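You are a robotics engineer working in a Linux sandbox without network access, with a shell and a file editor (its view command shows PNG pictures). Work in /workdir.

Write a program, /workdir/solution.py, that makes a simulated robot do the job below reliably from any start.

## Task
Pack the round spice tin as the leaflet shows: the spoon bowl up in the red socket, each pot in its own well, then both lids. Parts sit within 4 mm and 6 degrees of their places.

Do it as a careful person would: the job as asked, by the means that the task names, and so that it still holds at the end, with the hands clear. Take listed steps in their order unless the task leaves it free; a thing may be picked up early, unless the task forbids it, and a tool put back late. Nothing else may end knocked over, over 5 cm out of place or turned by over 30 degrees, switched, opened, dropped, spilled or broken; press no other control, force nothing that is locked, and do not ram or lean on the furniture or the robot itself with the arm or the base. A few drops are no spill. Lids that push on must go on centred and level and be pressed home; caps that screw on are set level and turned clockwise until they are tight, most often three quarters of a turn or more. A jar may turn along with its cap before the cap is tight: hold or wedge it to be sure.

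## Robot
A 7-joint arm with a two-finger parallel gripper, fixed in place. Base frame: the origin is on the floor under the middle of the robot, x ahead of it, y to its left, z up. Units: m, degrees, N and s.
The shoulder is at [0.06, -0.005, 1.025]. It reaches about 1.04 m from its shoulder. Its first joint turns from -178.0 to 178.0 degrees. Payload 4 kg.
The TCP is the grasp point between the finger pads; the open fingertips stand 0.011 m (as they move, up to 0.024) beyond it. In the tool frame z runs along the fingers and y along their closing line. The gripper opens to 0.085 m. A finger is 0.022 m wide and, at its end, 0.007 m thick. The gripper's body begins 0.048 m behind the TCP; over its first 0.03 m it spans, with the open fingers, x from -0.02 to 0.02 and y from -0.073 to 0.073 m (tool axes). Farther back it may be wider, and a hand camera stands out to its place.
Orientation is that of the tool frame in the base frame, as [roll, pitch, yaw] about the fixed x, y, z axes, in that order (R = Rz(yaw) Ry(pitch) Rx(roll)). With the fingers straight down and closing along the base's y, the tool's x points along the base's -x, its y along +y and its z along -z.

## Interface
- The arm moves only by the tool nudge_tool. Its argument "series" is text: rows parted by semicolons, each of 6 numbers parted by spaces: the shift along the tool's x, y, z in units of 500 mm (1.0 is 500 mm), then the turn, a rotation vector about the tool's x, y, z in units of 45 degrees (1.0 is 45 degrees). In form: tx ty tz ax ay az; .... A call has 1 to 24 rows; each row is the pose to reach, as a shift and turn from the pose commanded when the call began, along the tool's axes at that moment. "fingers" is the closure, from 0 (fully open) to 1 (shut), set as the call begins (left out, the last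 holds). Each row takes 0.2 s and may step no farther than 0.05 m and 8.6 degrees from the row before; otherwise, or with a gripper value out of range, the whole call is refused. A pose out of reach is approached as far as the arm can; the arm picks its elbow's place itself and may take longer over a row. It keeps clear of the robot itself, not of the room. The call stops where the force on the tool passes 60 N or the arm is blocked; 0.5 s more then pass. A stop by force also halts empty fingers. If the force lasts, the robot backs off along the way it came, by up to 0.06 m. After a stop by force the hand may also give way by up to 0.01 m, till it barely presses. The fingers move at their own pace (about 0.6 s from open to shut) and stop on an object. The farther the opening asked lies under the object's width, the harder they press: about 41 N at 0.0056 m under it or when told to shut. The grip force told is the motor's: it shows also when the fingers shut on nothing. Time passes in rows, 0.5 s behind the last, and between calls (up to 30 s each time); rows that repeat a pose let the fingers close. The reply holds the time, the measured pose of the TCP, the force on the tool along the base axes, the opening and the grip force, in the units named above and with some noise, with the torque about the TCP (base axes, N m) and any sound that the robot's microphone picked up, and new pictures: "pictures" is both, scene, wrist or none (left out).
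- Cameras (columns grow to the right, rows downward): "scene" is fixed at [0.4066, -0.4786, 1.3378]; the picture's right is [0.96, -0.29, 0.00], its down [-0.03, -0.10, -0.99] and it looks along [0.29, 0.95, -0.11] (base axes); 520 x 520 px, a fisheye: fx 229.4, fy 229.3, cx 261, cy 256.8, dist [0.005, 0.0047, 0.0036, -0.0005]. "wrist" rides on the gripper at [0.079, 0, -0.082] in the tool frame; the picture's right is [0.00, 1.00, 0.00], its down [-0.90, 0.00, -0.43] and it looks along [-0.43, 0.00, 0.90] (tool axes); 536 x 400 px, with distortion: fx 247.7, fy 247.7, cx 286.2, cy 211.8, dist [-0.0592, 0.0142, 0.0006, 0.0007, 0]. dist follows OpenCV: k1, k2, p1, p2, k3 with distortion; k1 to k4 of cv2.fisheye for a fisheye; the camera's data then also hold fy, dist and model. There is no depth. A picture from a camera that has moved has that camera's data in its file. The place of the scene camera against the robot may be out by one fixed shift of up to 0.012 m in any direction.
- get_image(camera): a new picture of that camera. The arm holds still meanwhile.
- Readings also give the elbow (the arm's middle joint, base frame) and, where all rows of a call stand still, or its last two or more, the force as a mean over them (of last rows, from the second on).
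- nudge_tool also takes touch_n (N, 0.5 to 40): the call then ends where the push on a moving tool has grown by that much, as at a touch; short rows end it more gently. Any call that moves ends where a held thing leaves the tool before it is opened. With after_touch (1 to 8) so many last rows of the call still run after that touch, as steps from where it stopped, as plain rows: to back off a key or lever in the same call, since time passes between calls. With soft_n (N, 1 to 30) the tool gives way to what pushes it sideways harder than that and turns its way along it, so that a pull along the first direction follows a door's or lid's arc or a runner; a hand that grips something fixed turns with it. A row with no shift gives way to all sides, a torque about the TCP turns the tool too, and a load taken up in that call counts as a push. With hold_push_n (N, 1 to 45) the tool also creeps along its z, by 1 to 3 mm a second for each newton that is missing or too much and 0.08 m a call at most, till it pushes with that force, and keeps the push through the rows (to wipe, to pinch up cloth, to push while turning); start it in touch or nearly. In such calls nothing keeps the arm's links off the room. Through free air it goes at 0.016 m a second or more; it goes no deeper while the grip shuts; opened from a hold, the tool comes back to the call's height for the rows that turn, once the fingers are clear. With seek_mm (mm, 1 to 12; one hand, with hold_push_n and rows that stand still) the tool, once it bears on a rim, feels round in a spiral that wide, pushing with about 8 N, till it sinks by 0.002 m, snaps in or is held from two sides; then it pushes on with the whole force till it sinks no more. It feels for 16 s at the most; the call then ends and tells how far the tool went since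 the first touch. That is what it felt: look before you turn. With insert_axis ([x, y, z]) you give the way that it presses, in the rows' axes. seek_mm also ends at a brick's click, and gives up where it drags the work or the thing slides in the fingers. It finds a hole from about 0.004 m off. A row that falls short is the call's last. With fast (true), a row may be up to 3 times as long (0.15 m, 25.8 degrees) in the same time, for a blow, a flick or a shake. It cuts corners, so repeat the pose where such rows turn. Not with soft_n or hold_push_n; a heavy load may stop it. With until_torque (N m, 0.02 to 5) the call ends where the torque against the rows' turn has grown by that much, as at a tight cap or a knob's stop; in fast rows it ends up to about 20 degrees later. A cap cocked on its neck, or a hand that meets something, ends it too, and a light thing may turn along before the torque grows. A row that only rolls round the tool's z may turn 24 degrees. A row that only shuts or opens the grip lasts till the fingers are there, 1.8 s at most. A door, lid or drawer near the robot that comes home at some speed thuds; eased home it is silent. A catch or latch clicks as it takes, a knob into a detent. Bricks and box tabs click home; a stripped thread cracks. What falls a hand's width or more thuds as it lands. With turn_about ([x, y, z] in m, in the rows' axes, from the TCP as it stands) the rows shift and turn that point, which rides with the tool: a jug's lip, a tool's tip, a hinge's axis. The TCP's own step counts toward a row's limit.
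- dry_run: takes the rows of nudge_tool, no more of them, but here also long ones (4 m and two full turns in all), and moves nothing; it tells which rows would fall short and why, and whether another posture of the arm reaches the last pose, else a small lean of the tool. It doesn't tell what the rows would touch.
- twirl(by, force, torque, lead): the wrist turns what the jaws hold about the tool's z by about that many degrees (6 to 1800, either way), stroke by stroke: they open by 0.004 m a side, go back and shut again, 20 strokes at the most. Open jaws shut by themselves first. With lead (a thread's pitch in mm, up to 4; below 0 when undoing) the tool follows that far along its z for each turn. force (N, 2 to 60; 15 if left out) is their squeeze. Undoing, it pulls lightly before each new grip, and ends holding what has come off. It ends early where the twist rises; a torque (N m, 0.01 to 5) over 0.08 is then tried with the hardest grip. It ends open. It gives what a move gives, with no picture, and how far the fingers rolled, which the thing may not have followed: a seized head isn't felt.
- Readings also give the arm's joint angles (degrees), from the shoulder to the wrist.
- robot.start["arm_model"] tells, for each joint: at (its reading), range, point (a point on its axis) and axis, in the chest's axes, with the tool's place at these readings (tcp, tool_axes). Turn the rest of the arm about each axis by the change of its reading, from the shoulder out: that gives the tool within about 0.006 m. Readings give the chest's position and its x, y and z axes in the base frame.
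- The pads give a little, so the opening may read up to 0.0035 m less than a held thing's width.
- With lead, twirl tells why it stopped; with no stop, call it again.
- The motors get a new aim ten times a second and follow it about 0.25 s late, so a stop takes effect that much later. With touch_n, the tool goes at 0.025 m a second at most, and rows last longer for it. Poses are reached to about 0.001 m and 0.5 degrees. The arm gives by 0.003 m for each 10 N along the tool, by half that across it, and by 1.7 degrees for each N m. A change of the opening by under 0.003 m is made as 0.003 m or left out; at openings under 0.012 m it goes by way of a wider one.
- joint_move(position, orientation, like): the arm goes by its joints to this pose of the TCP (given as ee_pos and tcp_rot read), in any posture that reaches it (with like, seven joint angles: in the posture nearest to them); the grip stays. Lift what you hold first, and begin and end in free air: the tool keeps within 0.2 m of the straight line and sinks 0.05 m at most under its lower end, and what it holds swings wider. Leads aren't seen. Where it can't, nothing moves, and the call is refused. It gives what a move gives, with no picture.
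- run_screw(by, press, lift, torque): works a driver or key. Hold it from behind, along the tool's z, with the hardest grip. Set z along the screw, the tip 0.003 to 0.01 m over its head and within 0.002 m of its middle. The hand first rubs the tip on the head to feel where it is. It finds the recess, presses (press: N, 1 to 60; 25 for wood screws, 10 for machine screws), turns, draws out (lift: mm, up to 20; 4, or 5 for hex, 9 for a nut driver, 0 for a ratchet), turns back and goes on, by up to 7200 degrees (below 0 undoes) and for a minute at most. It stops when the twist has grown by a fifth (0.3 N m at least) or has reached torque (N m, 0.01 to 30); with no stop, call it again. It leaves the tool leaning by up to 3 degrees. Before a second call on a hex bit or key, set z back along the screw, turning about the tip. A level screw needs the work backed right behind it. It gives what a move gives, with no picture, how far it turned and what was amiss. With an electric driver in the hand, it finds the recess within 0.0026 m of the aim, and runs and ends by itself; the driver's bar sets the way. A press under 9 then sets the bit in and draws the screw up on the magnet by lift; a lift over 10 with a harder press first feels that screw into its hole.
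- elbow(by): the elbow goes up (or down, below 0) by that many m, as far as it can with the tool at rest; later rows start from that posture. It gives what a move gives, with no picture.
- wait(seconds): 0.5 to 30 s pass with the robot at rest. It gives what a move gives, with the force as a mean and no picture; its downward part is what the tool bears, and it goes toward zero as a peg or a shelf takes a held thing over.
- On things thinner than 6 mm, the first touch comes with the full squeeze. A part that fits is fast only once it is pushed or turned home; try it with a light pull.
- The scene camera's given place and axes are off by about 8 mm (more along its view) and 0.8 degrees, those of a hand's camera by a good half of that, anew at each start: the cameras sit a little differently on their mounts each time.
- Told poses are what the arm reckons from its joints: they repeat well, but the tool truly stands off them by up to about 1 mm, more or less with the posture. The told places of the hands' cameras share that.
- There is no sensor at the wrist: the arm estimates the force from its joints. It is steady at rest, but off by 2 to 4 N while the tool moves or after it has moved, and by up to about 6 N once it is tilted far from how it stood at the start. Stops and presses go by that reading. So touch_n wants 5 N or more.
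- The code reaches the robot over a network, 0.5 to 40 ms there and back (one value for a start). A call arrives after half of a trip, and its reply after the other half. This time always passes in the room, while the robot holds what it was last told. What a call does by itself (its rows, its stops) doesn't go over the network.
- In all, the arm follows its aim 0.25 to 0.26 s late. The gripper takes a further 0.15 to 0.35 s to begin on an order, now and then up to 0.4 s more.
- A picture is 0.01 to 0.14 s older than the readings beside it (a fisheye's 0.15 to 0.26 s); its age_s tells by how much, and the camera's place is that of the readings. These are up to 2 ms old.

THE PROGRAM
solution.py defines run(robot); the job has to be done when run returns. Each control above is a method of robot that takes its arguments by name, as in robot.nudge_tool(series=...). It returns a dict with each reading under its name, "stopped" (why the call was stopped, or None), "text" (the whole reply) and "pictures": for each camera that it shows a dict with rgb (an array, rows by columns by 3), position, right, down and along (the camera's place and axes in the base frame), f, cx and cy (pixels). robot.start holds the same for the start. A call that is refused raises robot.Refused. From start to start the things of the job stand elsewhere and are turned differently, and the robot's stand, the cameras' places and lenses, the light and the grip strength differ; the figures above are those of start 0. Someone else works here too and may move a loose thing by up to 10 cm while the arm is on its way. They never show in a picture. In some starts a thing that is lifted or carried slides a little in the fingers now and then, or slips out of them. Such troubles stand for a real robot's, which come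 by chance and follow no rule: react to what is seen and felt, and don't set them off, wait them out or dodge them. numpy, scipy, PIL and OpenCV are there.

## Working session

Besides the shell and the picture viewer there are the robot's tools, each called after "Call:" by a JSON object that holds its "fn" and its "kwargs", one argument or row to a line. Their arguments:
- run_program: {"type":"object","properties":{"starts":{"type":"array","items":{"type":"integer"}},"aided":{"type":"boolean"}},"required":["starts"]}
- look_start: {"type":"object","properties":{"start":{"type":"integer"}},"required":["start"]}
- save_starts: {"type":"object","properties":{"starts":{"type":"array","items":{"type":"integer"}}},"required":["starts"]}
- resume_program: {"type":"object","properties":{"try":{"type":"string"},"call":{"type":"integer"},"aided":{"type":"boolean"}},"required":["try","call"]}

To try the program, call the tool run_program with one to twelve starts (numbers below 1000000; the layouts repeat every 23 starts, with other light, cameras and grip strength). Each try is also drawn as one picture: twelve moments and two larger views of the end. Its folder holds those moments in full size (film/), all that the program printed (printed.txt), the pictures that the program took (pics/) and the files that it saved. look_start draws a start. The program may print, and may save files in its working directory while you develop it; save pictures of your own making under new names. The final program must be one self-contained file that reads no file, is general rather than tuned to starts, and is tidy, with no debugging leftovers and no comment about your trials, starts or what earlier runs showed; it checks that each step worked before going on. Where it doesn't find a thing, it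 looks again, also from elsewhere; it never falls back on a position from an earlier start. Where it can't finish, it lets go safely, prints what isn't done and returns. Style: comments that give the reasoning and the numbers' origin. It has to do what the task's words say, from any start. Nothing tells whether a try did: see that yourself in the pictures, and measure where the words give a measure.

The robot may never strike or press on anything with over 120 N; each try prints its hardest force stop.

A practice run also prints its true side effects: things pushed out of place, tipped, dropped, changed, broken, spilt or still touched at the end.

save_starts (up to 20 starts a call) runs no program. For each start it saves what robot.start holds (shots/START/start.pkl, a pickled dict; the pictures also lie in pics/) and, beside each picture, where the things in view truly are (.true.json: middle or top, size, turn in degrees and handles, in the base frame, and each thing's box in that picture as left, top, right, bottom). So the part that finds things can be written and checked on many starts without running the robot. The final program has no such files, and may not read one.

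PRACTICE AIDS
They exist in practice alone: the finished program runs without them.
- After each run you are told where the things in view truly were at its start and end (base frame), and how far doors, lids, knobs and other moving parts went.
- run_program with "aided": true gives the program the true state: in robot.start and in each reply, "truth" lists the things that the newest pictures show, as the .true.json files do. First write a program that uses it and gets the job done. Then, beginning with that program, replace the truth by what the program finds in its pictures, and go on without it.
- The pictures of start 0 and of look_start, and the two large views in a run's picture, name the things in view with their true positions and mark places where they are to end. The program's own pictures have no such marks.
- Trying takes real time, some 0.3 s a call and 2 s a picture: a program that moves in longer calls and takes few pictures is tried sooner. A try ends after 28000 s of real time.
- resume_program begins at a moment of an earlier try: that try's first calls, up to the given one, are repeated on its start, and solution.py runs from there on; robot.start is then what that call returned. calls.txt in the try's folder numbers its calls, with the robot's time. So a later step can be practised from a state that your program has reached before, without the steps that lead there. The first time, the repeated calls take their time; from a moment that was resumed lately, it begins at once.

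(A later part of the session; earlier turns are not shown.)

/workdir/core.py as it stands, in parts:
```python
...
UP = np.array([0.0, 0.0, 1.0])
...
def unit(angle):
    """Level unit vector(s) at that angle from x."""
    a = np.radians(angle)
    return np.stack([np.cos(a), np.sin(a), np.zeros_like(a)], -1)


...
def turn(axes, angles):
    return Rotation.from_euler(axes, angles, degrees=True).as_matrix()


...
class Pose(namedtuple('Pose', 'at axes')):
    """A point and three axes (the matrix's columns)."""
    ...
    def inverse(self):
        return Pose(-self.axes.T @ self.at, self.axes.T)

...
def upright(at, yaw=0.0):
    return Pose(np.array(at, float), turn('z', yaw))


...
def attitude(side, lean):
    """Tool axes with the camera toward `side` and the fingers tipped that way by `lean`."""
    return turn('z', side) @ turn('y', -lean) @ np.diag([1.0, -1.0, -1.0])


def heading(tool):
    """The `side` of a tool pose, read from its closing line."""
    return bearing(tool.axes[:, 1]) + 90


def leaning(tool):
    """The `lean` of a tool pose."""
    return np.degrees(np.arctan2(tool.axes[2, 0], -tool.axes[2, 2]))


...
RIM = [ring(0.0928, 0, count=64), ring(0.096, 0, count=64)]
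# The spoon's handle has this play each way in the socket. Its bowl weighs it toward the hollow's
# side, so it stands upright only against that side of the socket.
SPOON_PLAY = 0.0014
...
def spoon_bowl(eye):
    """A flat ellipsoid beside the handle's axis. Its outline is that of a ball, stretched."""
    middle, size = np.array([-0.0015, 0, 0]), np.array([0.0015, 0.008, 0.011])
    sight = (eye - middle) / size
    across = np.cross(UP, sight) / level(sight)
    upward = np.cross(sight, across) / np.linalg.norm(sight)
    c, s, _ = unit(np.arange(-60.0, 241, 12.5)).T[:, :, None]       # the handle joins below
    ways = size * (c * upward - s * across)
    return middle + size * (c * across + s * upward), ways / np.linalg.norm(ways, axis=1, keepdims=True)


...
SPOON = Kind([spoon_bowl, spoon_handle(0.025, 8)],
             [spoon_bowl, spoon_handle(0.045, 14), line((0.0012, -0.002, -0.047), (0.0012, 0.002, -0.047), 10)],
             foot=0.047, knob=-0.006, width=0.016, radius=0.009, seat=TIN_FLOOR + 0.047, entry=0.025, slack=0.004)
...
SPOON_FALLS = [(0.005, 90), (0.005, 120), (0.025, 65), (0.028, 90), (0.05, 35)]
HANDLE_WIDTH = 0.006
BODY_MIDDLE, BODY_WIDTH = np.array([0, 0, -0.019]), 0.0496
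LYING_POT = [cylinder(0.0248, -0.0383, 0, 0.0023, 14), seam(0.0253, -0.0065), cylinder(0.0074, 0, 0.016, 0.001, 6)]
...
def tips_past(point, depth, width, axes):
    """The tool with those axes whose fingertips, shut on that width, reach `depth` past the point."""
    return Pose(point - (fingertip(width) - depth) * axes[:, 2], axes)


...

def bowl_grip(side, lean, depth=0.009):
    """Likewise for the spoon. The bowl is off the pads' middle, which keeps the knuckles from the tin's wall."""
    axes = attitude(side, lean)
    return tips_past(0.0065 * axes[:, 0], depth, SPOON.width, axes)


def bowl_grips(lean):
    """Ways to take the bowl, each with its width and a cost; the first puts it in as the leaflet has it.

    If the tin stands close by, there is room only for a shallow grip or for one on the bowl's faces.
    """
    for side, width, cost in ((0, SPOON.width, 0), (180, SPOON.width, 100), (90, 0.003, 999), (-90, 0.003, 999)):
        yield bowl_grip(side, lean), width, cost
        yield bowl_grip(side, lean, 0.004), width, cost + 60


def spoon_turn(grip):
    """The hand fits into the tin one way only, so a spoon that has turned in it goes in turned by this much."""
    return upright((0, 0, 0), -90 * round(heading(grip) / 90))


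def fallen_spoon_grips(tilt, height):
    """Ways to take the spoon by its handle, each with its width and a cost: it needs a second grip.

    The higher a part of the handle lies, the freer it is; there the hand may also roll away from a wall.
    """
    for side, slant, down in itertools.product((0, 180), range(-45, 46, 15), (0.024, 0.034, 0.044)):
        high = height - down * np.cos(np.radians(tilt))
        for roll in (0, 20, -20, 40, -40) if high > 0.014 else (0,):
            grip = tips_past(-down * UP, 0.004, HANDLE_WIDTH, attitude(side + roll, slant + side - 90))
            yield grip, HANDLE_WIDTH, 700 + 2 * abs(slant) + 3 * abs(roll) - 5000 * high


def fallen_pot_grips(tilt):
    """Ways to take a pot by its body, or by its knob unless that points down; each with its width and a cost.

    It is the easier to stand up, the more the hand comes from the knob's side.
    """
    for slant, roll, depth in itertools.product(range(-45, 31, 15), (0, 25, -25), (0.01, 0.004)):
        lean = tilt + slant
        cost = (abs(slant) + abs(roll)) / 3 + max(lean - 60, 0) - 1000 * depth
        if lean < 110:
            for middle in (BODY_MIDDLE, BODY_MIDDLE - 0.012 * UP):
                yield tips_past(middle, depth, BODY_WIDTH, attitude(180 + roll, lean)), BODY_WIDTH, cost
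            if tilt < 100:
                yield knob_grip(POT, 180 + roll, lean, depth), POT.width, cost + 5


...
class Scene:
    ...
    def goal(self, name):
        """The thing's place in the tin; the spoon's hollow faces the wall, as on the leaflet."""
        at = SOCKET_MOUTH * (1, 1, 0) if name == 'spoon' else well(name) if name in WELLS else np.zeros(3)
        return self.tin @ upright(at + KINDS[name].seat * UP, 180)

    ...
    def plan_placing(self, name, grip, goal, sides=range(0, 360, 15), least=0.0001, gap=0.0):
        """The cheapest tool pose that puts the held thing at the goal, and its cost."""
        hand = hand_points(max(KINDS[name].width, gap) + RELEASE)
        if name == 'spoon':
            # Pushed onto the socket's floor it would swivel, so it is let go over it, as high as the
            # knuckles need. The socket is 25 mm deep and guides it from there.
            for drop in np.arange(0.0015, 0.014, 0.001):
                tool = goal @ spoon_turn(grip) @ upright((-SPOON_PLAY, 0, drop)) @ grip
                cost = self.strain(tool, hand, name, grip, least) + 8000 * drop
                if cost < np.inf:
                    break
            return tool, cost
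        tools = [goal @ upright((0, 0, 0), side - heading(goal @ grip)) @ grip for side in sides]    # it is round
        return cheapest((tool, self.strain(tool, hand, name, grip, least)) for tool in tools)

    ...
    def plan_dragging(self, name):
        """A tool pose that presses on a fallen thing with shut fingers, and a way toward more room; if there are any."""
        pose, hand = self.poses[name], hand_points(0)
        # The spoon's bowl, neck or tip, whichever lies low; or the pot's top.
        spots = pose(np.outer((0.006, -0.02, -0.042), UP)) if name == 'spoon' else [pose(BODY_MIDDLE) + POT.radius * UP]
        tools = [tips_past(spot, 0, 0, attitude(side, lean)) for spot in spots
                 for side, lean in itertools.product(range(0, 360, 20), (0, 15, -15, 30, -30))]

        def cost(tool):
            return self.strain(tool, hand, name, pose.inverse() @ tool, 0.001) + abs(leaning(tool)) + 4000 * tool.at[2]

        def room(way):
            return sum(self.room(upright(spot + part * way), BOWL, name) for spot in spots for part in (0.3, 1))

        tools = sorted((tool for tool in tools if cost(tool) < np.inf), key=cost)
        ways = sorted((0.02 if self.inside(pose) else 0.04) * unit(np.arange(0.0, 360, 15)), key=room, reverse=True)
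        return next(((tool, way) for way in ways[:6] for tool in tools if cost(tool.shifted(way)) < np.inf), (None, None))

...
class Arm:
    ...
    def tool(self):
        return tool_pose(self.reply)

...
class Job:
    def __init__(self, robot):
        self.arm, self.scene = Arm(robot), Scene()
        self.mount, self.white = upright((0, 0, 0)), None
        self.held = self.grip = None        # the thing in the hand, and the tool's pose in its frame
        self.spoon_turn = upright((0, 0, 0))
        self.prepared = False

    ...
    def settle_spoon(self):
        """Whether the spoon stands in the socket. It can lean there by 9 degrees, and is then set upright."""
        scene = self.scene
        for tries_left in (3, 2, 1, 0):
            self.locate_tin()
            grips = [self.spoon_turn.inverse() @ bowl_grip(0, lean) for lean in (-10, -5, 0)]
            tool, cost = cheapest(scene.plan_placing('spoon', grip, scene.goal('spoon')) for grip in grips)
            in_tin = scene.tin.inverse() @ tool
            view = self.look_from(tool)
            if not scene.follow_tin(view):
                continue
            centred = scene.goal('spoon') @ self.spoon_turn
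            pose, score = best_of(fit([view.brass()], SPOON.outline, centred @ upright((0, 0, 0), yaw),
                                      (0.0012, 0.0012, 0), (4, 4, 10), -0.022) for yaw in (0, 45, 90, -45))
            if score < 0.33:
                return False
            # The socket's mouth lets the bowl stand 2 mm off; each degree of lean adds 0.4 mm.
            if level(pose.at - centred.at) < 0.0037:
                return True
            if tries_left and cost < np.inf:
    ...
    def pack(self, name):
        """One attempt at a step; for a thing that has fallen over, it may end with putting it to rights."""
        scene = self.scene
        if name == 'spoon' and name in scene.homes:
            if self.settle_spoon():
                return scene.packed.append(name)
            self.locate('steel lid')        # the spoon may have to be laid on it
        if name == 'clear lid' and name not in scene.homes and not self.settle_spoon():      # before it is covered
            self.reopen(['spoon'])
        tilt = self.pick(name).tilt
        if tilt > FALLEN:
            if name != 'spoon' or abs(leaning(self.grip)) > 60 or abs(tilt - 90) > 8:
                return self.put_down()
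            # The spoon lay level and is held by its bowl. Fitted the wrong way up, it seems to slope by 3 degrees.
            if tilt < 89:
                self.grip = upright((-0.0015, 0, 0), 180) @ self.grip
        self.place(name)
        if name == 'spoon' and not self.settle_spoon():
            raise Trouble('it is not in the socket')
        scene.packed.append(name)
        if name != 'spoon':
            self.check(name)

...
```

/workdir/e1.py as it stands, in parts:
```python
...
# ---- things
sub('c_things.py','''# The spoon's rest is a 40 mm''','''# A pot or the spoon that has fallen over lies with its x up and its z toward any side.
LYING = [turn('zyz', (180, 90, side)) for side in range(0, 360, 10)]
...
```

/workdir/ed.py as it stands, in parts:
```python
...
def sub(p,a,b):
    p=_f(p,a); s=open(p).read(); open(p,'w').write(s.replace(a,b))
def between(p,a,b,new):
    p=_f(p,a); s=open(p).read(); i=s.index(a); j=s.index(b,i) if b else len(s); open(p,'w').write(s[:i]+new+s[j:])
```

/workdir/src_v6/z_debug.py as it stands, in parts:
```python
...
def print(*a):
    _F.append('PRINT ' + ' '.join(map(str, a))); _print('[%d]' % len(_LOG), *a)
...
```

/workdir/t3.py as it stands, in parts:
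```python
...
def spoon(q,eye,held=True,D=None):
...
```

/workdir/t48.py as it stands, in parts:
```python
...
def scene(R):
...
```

```bash
cd /workdir && cat > /tmp/e.py <<'EOF'
from ed import *
C,D,F='c_things.py','d_scene.py','f_job.py'
between(C,'def fallen_spoon_grips','def fallen_pot_grips','''def fallen_spoon_grips(tilt, height):
    """Ways to take the spoon from above, each with its width and a cost: it needs a second grip.

    The higher a part lies, the freer it is. Flat on the ground only the handle can be taken, and only squarely.
    """
    for side, slant, roll, down in itertools.product((0, 180), range(-45, 46, 15), (0, 20, -20, 40, -40),
                                                     (0.0, 0.024, 0.034, 0.044)):
        high, width = height - down * np.cos(np.radians(tilt)), HANDLE_WIDTH if down else SPOON.width
        if high > 0.012 or down and not roll and abs(slant) <= 15:
            grip = tips_past(-down * UP, 0.004, width, attitude(side + roll, slant + side - 90))
            yield grip, width, 700 + 3 * (abs(slant) + abs(roll)) - 5000 * high


''')
between(C,'def bowl_grip(side','def bowl_grips','''def bowl_grip(side, lean, depth=0.009):
    """Likewise for the spoon. The bowl's rim is off the pads' middle, which keeps the knuckles from the tin's wall."""
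    axes = attitude(side, lean)
    return tips_past(0.0085 * axes[:, 0] - (0.002, 0, 0), depth, SPOON.width, axes)


''')
between(C,'def spoon_turn','def fallen_spoon_grips','''def spoon_turn(grip):
    """The hand fits into the tin one way only, so a spoon that has turned in it goes in turned by this much."""
    return -90 * round(heading(grip) / 90)


''')
sub(C,'''    """A flat ellipsoid beside the handle's axis. Its outline is that of a ball, stretched."""
    middle, size = np.array([-0.0015, 0, 0]), np.array([0.0015, 0.008, 0.011])
''','''    """A flat ellipsoid beside the handle's axis, less so from the hollow's side; outlined like a stretched ball."""
    middle = np.array([-0.0004 if eye[0] < -0.5 * np.linalg.norm(eye) else -0.0015, 0, 0])
    size = np.array([0.0015, 0.008, 0.011])
''')
sub(C,'''HANDLE_WIDTH = 0.006
''','''# A spoon that lies hollow up, as seen from the pose that fits it when taken to lie hollow down.
HOLLOW_UP = Pose(np.array([-0.002, 0, 0]), turn('zy', (180, -2.7)))
HANDLE_WIDTH = 0.006
''')
sub(C,'''Its bowl weighs it toward the hollow's
# side, so it stands upright only against that side of the socket.''','''It tends to tip toward the hollow's
# side, so it is stood against that side of the socket.''')
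sub(D,'goal @ spoon_turn(grip) @ upright((-SPOON_PLAY, 0, drop)) @ grip','goal @ upright(drop * UP, spoon_turn(grip)) @ upright((-SPOON_PLAY, 0, 0)) @ grip')
sub(D,'''        tools = [tips_past(spot, 0, 0, attitude(side, lean)) for spot in spots
                 for side, lean in itertools.product(range(0, 360, 20), (0, 15, -15, 30, -30))]
''','''        # The fingers stand upright, or their corner would touch the ground first.
        tools = [tips_past(spot + off * unit(side), 0, 0, attitude(side, 0)) for spot in spots
                 for side, off in itertools.product(np.arange(0.0, 360, 20), (0, 0.007, -0.007))]
''')
sub(D,''' + abs(leaning(tool)) + 4000 * tool.at[2]''',''' + 4000 * tool.at[2]''')
sub(F,'self.spoon_turn = upright((0, 0, 0))','self.spoon_turn = 0')
sub(F,'self.spoon_turn.inverse() @ bowl_grip(0, lean)','bowl_grip(-self.spoon_turn, lean)')
sub(F,"centred = scene.goal('spoon') @ self.spoon_turn","centred = scene.goal('spoon') @ upright((0, 0, 0), self.spoon_turn)")
sub(F,'abs(leaning(self.grip)) > 60 or','abs(leaning(self.grip)) > 40 or')
sub(F,'''            # The spoon lay level and is held by its bowl. Fitted the wrong way up, it seems to slope by 3 degrees.
            if tilt < 89:
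                self.grip = upright((-0.0015, 0, 0), 180) @ self.grip
''','''            if tilt < 89:       # it lay level, so a slope in the fit means that it lay hollow up
                self.grip = HOLLOW_UP.inverse() @ self.grip
''')
EOF
PYTHONPATH=. python /tmp/e.py; ./mk.sh x_spoon.py; sed -i "s/^CASES=\[/CASES=[('033_start50',50),('033_start51',55),('033_start53',89),('033_start53',103),('033_start57',148),/" t51.py; python t51.py; python -c "
from core import *
print(np.round((Pose(np.zeros(3),turn('zyz',(180,87.3,0)))@HOLLOW_UP).axes,3))"
```

```text
1486 core.py
033_start50 50 bowl r 104 z 2 tip r 126 z 2 tilt 90 None
      drag at -45 lean 0 way -120 (out -73)
033_start51 55 bowl r 40 z 19 tip r 72 z 6 tilt 74 lean 90 head 160 gap 38 down 0 lay 24
      drag at -16 lean 0 way 105 (out -64)
033_start53 89 bowl r 121 z 5 tip r 106 z 2 tilt 86 None
      drag at -16 lean 0 way 0 (out -61)
033_start53 103 bowl r 136 z 4 tip r 110 z 1 tilt 86 None
      drag at -38 lean 0 way -30 (out -48)
033_start57 148 bowl r 85 z 8 tip r 91 z 20 tilt 105 None
      drag None
032_start50 49 bowl r 81 z 8 tip r 72 z 27 tilt 114 lean -90 head 40 gap 18 down -44 lay 34
      drag at -42 lean 0 way 60 (out -126)
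032_start51 154 bowl r 131 z 4 tip r 113 z 1 tilt 86 None
      drag at -41 lean 0 way -90 (out -101)
032_start51 218 bowl r 83 z -4 tip r 61 z 29 tilt 135 lean -120 head 40 gap 18 down -44 lay 34
      drag at -45 lean 0 way -30 (out -174)
032_start53 101 bowl r 135 z 5 tip r 102 z 4 tilt 89 None
      drag at -20 lean 0 way -150 (out -67)
032_start54 56 bowl r 142 z 7 tip r 163 z 28 tilt 117 lean 120 head 180 gap 28 down -44 lay 55
      drag at 6 lean 0 way -150 (out -91)
032_start54 70 bowl r 145 z 6 tip r 173 z 27 tilt 115 lean -90 head -20 gap 28 down -44 lay 7
      drag at 7 lean 0 way -150 (out -91)
032_start54 84 bowl r 150 z 1 tip r 187 z 2 tilt 91 None
      drag at 8 lean 0 way -150 (out -90)
032_start54 173 bowl r 380 z 20 tip r 366 z 18 tilt 88 lean -90 head 0 gap 38 down 0 lay 7
      drag at -25 lean 0 way 0 (out -91)
032_start54 186 not found
032_start55 188 bowl r 144 z 7 tip r 156 z 30 tilt 119 lean 120 head 180 gap 28 down -44 lay 25
      drag at 4 lean 0 way -90 (out -88)
029_start44 31 bowl r 82 z 14 tip r 36 z 22 tilt 100 lean 90 head 180 gap 28 down -44 lay 24
      drag at -27 lean 0 way 60 (out -119)
030_start17 192 bowl r 143 z 6 tip r 136 z 28 tilt 118 None
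      drag at 5 lean 0 way -165 (out -89)
[[-0.  0.  1.]
 [-0.  1. -0.]
 [-1. -0. -0.]]
```

Call:
{"fn": "run_program", "kwargs": {
  "starts": [50,53,56,57,58,59],
  "aided": true
}}

```text
start 50: the program ran to its end; ended at 415 s after 98 calls; force stops 0; side effects: none; picture: runs/034_start50/film.png
truly, at the start (base frame, m): round spice tin middle [0.668, 0.024, 0.832], turned -90.0 degrees; white spice pot middle [0.742, 0.179, 0.816], turned -90.0 degrees; yellow spice pot middle [0.568, -0.119, 0.816], turned 16.0 degrees; red spice pot middle [0.598, 0.256, 0.816], turned -90.0 degrees; green spice pot middle [0.594, 0.179, 0.816], turned -90.0 degrees; brown spice pot middle [0.738, 0.256, 0.816], turned -90.0 degrees; black spice pot middle [0.668, 0.174, 0.816], turned -90.0 degrees; orange spice pot middle [0.668, 0.251, 0.816], turned -90.0 degrees; brass spice spoon middle [0.718, -0.129, 0.822], turned -90.0 degrees; clear inner lid middle [0.668, 0.404, 0.798], turned -90.0 degrees; steel tin lid middle [0.644, -0.339, 0.807], turned -71.0 degrees; long blue board middle [0.668, 0.044, 0.784], turned -90.0 degrees; spice leaflet middle [0.88, 0.24, 0.913], turned -90.0 degrees
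truly, at the end (base frame, m): round spice tin middle [0.668, 0.024, 0.832], turned -90.0 degrees; yellow spice pot middle [0.568, -0.119, 0.816], turned 16.0 degrees; red spice pot middle [0.598, 0.256, 0.816], turned -90.0 degrees; green spice pot middle [0.594, 0.179, 0.816], turned -90.0 degrees; brown spice pot middle [0.738, 0.256, 0.816], turned -90.0 degrees; black spice pot middle [0.668, 0.174, 0.816], turned -90.0 degrees; orange spice pot middle [0.668, 0.251, 0.816], turned -90.0 degrees; clear inner lid middle [0.668, 0.404, 0.798], turned -90.0 degrees; steel tin lid middle [0.644, -0.339, 0.807], turned -71.0 degrees; spoon rest middle [0.718, -0.128, 0.8], turned -90.0 degrees; long blue board middle [0.668, 0.044, 0.784], turned -90.0 degrees; foil sachet middle [0.909, -0.041, 0.784], turned -99.0 degrees; teaspoon middle [0.895, -0.16, 0.787], turned -8.0 degrees; tear strip middle [0.949, -0.047, 0.784], turned -99.0 degrees; spice leaflet middle [0.88, 0.24, 0.913], turned -90.0 degrees; sponge middle [0.88, -0.31, 0.796]
[29] RES 0 attempts 1 x 0.7 y 0.1 tilt 1 yaw 0 tin [0.668, 0.024]
[38] fell r 104 rest 57 z 2 88
[49] spoon there was no room or reach for the hand
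[56] spoon there was no room or reach for the hand
[63] spoon there was no room or reach for the hand
[70] spoon there was no room or reach for the hand
[77] spoon there was no room or reach for the hand
[84] spoon there was no room or reach for the hand
[91] spoon there was no room or reach for the hand
[98] spoon there was no room or reach for the hand
[98] RES 1 attempts 0 x -115.3 y 97.7 tilt 88 yaw 17 tin [0.668, 0.024]

start 53: the program ran to its end; ended at 413 s after 98 calls; force stops 0; side effects: none; picture: runs/034_start53/film.png
truly, at the start (base frame, m): round spice tin middle [0.668, 0.124, 0.832], turned -90.0 degrees; white spice pot middle [0.742, 0.279, 0.816], turned -90.0 degrees; yellow spice pot middle [0.568, -0.063, 0.816], turned -139.0 degrees; red spice pot middle [0.598, 0.356, 0.816], turned -90.0 degrees; green spice pot middle [0.594, 0.279, 0.816], turned -90.0 degrees; brown spice pot middle [0.738, 0.356, 0.816], turned -90.0 degrees; black spice pot middle [0.668, 0.274, 0.816], turned -90.0 degrees; orange spice pot middle [0.668, 0.351, 0.816], turned -90.0 degrees; clear inner lid middle [0.668, 0.504, 0.798], turned -90.0 degrees; steel tin lid middle [0.642, -0.231, 0.807], turned -22.0 degrees; long blue board middle [0.668, 0.144, 0.784], turned -90.0 degrees
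truly, at the end (base frame, m): round spice tin middle [0.668, 0.124, 0.832], turned -90.0 degrees; white spice pot middle [0.742, 0.279, 0.816], turned -90.0 degrees; yellow spice pot middle [0.568, -0.063, 0.816], turned -139.0 degrees; red spice pot middle [0.598, 0.356, 0.816], turned -90.0 degrees; green spice pot middle [0.594, 0.279, 0.816], turned -90.0 degrees; brown spice pot middle [0.738, 0.356, 0.816], turned -90.0 degrees; black spice pot middle [0.668, 0.274, 0.816], turned -90.0 degrees; orange spice pot middle [0.668, 0.351, 0.816], turned -90.0 degrees; brass spice spoon middle [0.679, 0.052, 0.803], turned 105.0 degrees; clear inner lid middle [0.668, 0.504, 0.798], turned -90.0 degrees; steel tin lid middle [0.642, -0.231, 0.807], turned -22.0 degrees; long blue board middle [0.668, 0.144, 0.784], turned -90.0 degrees; foil sachet middle [0.909, 0.06, 0.784], turned -99.0 degrees; tear strip middle [0.949, 0.053, 0.784], turned -99.0 degrees; teaspoon middle [0.895, -0.06, 0.787], turned -8.0 degrees; spice leaflet middle [0.88, 0.34, 0.913], turned -90.0 degrees
[29] RES 0 attempts 1 x 0.6 y -1.1 tilt 0 yaw 1 tin [0.668, 0.124]
[38] fell r 71 rest 91 z 14 75
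[49] spoon there was no room or reach for the hand
[56] spoon there was no room or reach for the hand
[63] spoon there was no room or reach for the hand
[70] spoon there was no room or reach for the hand
[77] spoon there was no room or reach for the hand
[84] spoon there was no room or reach for the hand
[91] spoon there was no room or reach for the hand
[98] spoon there was no room or reach for the hand
[98] RES 1 attempts 0 x -89.7 y 70.6 tilt 75 yaw -165 tin [0.668, 0.124]

start 56: the program ran to its end; ended at 601 s after 162 calls; force stops 0; side effects: none; picture: runs/034_start56/film.png
truly, at the start (base frame, m): round spice tin middle [0.568, 0.024, 0.832], turned -90.0 degrees; white spice pot middle [0.642, 0.179, 0.816], turned -90.0 degrees; yellow spice pot middle [0.48, -0.146, 0.816], turned -106.0 degrees; red spice pot middle [0.498, 0.256, 0.816], turned -90.0 degrees; green spice pot middle [0.494, 0.179, 0.816], turned -90.0 degrees; brown spice pot middle [0.638, 0.256, 0.816], turned -90.0 degrees; black spice pot middle [0.568, 0.174, 0.816], turned -90.0 degrees; orange spice pot middle [0.568, 0.251, 0.816], turned -90.0 degrees; brass spice spoon middle [0.618, -0.129, 0.822], turned -90.0 degrees; clear inner lid middle [0.54, 0.446, 0.798], turned 104.0 degrees; steel tin lid middle [0.586, -0.326, 0.807], turned 7.0 degrees; spoon rest middle [0.618, -0.128, 0.8], turned -90.0 degrees; long blue board middle [0.568, 0.044, 0.784], turned -90.0 degrees
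truly, at the end (base frame, m): round spice tin middle [0.568, 0.024, 0.832], turned -90.0 degrees; white spice pot middle [0.642, 0.179, 0.816], turned -90.0 degrees; yellow spice pot middle [0.48, -0.146, 0.816], turned -105.0 degrees; red spice pot middle [0.498, 0.256, 0.816], turned -90.0 degrees; green spice pot middle [0.494, 0.179, 0.816], turned -90.0 degrees; brown spice pot middle [0.638, 0.256, 0.816], turned -90.0 degrees; black spice pot middle [0.568, 0.174, 0.816], turned -90.0 degrees; orange spice pot middle [0.568, 0.251, 0.816], turned -90.0 degrees; brass spice spoon middle [0.65, -0.422, 0.789], turned 160.0 degrees; clear inner lid middle [0.54, 0.446, 0.798], turned 104.0 degrees; steel tin lid middle [0.583, -0.326, 0.807], turned 7.0 degrees; spoon rest middle [0.618, -0.128, 0.8], turned -89.0 degrees; sponge middle [0.78, -0.31, 0.796]; long blue board middle [0.568, 0.044, 0.784], turned -90.0 degrees; teaspoon middle [0.795, -0.16, 0.787], turned -8.0 degrees; foil sachet middle [0.809, -0.04, 0.784], turned -99.0 degrees
truly, parts that move: kettle lid turns from 0 (shut) to 82 (open) degrees: -0 at the start, -0 to -0 on the way, -0 at the end; dial turns from 0 (shut) to 355 (open) degrees: 0 at the start, 0 to 0 on the way, 0 at the end
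[29] RES 0 attempts 1 x 1.4 y -0.2 tilt 0 yaw -0 tin [0.568, 0.024]
[38] fell r 149 rest 33 z 2 88
[58] spoon it slipped out of the fingers
[78] spoon there was no room or reach for the hand
[91] spoon there was no room or reach for the hand
[106] spoon it was not found
[120] spoon it was not found
[134] spoon it was not found
[148] spoon it was not found
[162] spoon it was not found
[162] RES 1 attempts 0 x -160.6 y 445.9 tilt 105 yaw -110 tin [0.568, 0.024]

start 57: the program ran to its end; ended at 624 s after 177 calls; force stops 0; side effects: none; picture: runs/034_start57/film.png
truly, at the start (base frame, m): round spice tin middle [0.668, 0.124, 0.832], turned -90.0 degrees; white spice pot middle [0.742, 0.279, 0.816], turned -90.0 degrees; yellow spice pot middle [0.587, -0.005, 0.816], turned 111.0 degrees; red spice pot middle [0.598, 0.356, 0.816], turned -90.0 degrees; green spice pot middle [0.594, 0.279, 0.816], turned -90.0 degrees; brown spice pot middle [0.738, 0.356, 0.816], turned -90.0 degrees; black spice pot middle [0.668, 0.274, 0.816], turned -90.0 degrees; orange spice pot middle [0.668, 0.351, 0.816], turned -90.0 degrees; brass spice spoon middle [0.718, -0.029, 0.822], turned -90.0 degrees; clear inner lid middle [0.623, 0.541, 0.798], turned -52.0 degrees; steel tin lid middle [0.663, -0.274, 0.807], turned -148.0 degrees
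truly, at the end (base frame, m): round spice tin middle [0.668, 0.124, 0.832], turned -90.0 degrees; white spice pot middle [0.742, 0.279, 0.816], turned -90.0 degrees; yellow spice pot middle [0.587, -0.005, 0.816], turned 111.0 degrees; red spice pot middle [0.598, 0.356, 0.816], turned -90.0 degrees; green spice pot middle [0.594, 0.279, 0.816], turned -90.0 degrees; brown spice pot middle [0.738, 0.356, 0.816], turned -90.0 degrees; black spice pot middle [0.668, 0.274, 0.816], turned -90.0 degrees; orange spice pot middle [0.668, 0.351, 0.816], turned -90.0 degrees; brass spice spoon middle [0.66, -0.272, 0.826], turned 40.0 degrees; clear inner lid middle [0.623, 0.541, 0.798], turned -52.0 degrees; steel tin lid middle [0.663, -0.274, 0.807], turned -148.0 degrees; sponge middle [0.88, -0.21, 0.796]; teaspoon middle [0.895, -0.06, 0.787], turned -8.0 degrees; dial middle [1.03, -0.185, 0.828], turned to 0.0 degrees (shut 0.0, open 355.0); kitchen timer middle [1.03, -0.185, 0.797], turned -90.0 degrees; foil sachet middle [0.909, 0.059, 0.784], turned -99.0 degrees
truly, parts that move: dial turns from 0 (shut) to 355 (open) degrees: 0 at the start, 0 to 0 on the way, 0 at the end
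[29] RES 0 attempts 1 x 0.6 y -1.0 tilt 0 yaw 0 tin [0.668, 0.124]
[38] fell r 181 rest 35 z 14 121
[59] laid [0.755, -0.038, 0.803] 120
[76] laid [0.755, -0.039, 0.802] 118
[93] laid [0.755, -0.039, 0.802] 118
[110] laid [0.755, -0.039, 0.802] 117
[127] laid [0.755, -0.039, 0.802] 116
[144] laid [0.744, -0.041, 0.791] 88
[157] spoon there was no room or reach for the hand
[177] laid [0.66, -0.272, 0.826] 90
[177] RES 1 attempts 0 x -71.7 y 395.1 tilt 90 yaw 130 tin [0.668, 0.124]

start 58: the program ran to its end; ended at 1061 s after 339 calls; force stops 0; side effects: none; picture: runs/034_start58/film.png
truly, at the start (base frame, m): round spice tin middle [0.668, 0.074, 0.832], turned -90.0 degrees; white spice pot middle [0.742, 0.229, 0.816], turned -90.0 degrees; yellow spice pot middle [0.618, -0.078, 0.816], turned -90.0 degrees; red spice pot middle [0.598, 0.306, 0.816], turned -90.0 degrees; green spice pot middle [0.569, 0.221, 0.816], turned 49.0 degrees; brown spice pot middle [0.738, 0.306, 0.816], turned -90.0 degrees; black spice pot middle [0.668, 0.224, 0.816], turned -90.0 degrees; orange spice pot middle [0.668, 0.301, 0.816], turned -90.0 degrees; clear inner lid middle [0.619, 0.495, 0.798], turned 163.0 degrees; steel tin lid middle [0.657, -0.288, 0.807], turned -43.0 degrees; long blue board middle [0.668, 0.094, 0.784], turned -90.0 degrees
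truly, at the end (base frame, m): round spice tin middle [0.616, -0.07, 0.861], turned -45.0 degrees; white spice pot middle [0.742, 0.229, 0.816], turned -90.0 degrees; yellow spice pot middle [0.619, -0.157, 0.816], turned -86.0 degrees; red spice pot middle [0.598, 0.306, 0.816], turned -90.0 degrees; green spice pot middle [0.569, 0.221, 0.816], turned 49.0 degrees; brown spice pot middle [0.738, 0.306, 0.816], turned -90.0 degrees; black spice pot middle [0.668, 0.224, 0.816], turned -90.0 degrees; orange spice pot middle [0.668, 0.301, 0.816], turned -90.0 degrees; brass spice spoon middle [0.569, -0.086, 0.832], turned 61.0 degrees; clear inner lid middle [0.619, 0.495, 0.798], turned 163.0 degrees; steel tin lid middle [0.657, -0.288, 0.807], turned -43.0 degrees; spoon rest middle [0.719, -0.089, 0.8], turned -87.0 degrees; sponge middle [0.88, -0.26, 0.796]
truly, parts that move: kettle switch turns from 0 (shut) to 14 (open) degrees: -0 at the start, -0 to -0 on the way, -0 at the end; dial turns from 0 (shut) to 355 (open) degrees: 0 at the start, 0 to 0 on the way, 0 at the end
[29] RES 0 attempts 1 x 0.4 y -0.1 tilt 0 yaw 1 tin [0.668, 0.074]
[39] fell r 161 rest 5 z 32 16
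[62] RES 1 attempts 1 x -0.5 y 1.0 tilt 1 yaw 90 tin [0.668, 0.073]
[72] fell r 138 rest 42 z 2 88
[89] spoon there was no room or reach for the hand
[103] spoon it slipped out of the fingers
[117] spoon there was no room or reach for the hand
[136] laid [0.653, -0.289, 0.826] 90
[163] RES 2 attempts 5 x -2.4 y -0.2 tilt 5 yaw -179 tin [0.668, 0.073]
[172] fell r 74 rest 179 z 28 37
[186] spoon it was not found
[198] spoon there was no room or reach for the hand
[213] spoon it was not found
[225] spoon the fingers closed to 0.0 mm, not on its 6 mm
[241] spoon it slipped out of the fingers
[284] spoon the tin was not found
[312] spoon the tin was not found
[339] spoon the tin was not found
[339] RES 3 attempts 0 x -22.1 y 33.3 tilt 64 yaw 166 tin [0.616, -0.07]

start 59: the program ran to its end; ended at 618 s after 209 calls; force stops 0; side effects: none; picture: runs/034_start59/film.png
truly, at the start (base frame, m): round spice tin middle [0.568, 0.224, 0.832], turned -90.0 degrees; white spice pot middle [0.642, 0.379, 0.816], turned -90.0 degrees; yellow spice pot middle [0.673, 0.087, 0.816], turned 7.0 degrees; red spice pot middle [0.471, 0.454, 0.816], turned 60.0 degrees; green spice pot middle [0.47, 0.365, 0.816], turned -176.0 degrees; brown spice pot middle [0.638, 0.456, 0.816], turned -90.0 degrees; black spice pot middle [0.568, 0.374, 0.816], turned -90.0 degrees; orange spice pot middle [0.568, 0.451, 0.816], turned -90.0 degrees; brass spice spoon middle [0.618, 0.071, 0.822], turned -90.0 degrees; clear inner lid middle [0.568, 0.604, 0.798], turned -90.0 degrees; steel tin lid middle [0.529, -0.095, 0.807], turned 129.0 degrees; long blue board middle [0.568, 0.244, 0.784], turned -90.0 degrees; spoon rest middle [0.618, 0.072, 0.8],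 turned -90.0 degrees
truly, at the end (base frame, m): round spice tin middle [0.573, 0.224, 0.832], turned -89.0 degrees; white spice pot middle [0.642, 0.379, 0.816], turned -90.0 degrees; red spice pot middle [0.471, 0.454, 0.816], turned 60.0 degrees; green spice pot middle [0.47, 0.365, 0.816], turned -176.0 degrees; brown spice pot middle [0.638, 0.456, 0.816], turned -90.0 degrees; black spice pot middle [0.568, 0.374, 0.816], turned -90.0 degrees; orange spice pot middle [0.568, 0.451, 0.816], turned -90.0 degrees; brass spice spoon middle [0.498, 0.208, 0.811], turned 62.0 degrees; clear inner lid middle [0.568, 0.604, 0.798], turned -90.0 degrees; steel tin lid middle [0.529, -0.095, 0.807], turned 129.0 degrees; long blue board middle [0.568, 0.244, 0.784], turned -90.0 degrees; spoon rest middle [0.618, 0.072, 0.8], turned -90.0 degrees; foil sachet middle [0.809, 0.16, 0.784], turned -99.0 degrees; spice leaflet middle [0.78, 0.44, 0.913], turned -90.0 degrees; teaspoon middle [0.795, 0.04, 0.787], turned -8.0 degrees
truly, parts that move: dial turns from 0 (shut) to 355 (open) degrees: 0 at the start, 0 to 0 on the way, 0 at the end
[29] RES 0 attempts 1 x 0.7 y 0.4 tilt 3 yaw -89 tin [0.569, 0.224]
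[39] fell r 164 rest 75 z 2 88
[61] laid [0.529, -0.095, 0.826] 90
[78] spoon it slipped out of the fingers
[101] laid [0.527, -0.092, 0.826] 90
[127] RES 1 attempts 4 x 0.4 y -1.5 tilt 4 yaw -180 tin [0.569, 0.224]
[136] fell r 76 rest 186 z 22 55
[152] spoon there was no room or reach for the hand
[159] spoon the fingers closed to 0.0 mm, not on its 16 mm
[167] spoon the fingers closed to 0.0 mm, not on its 16 mm
[175] spoon the fingers closed to 0.0 mm, not on its 16 mm
[183] spoon the fingers closed to 0.0 mm, not on its 16 mm
[191] spoon the fingers closed to 0.0 mm, not on its 16 mm
[199] spoon the fingers closed to 0.0 mm, not on its 16 mm
[207] spoon the fingers closed to 0.0 mm, not on its 16 mm
[209] RES 2 attempts 0 x -3.2 y 14.6 tilt 55 yaw 151 tin [0.573, 0.224]
```

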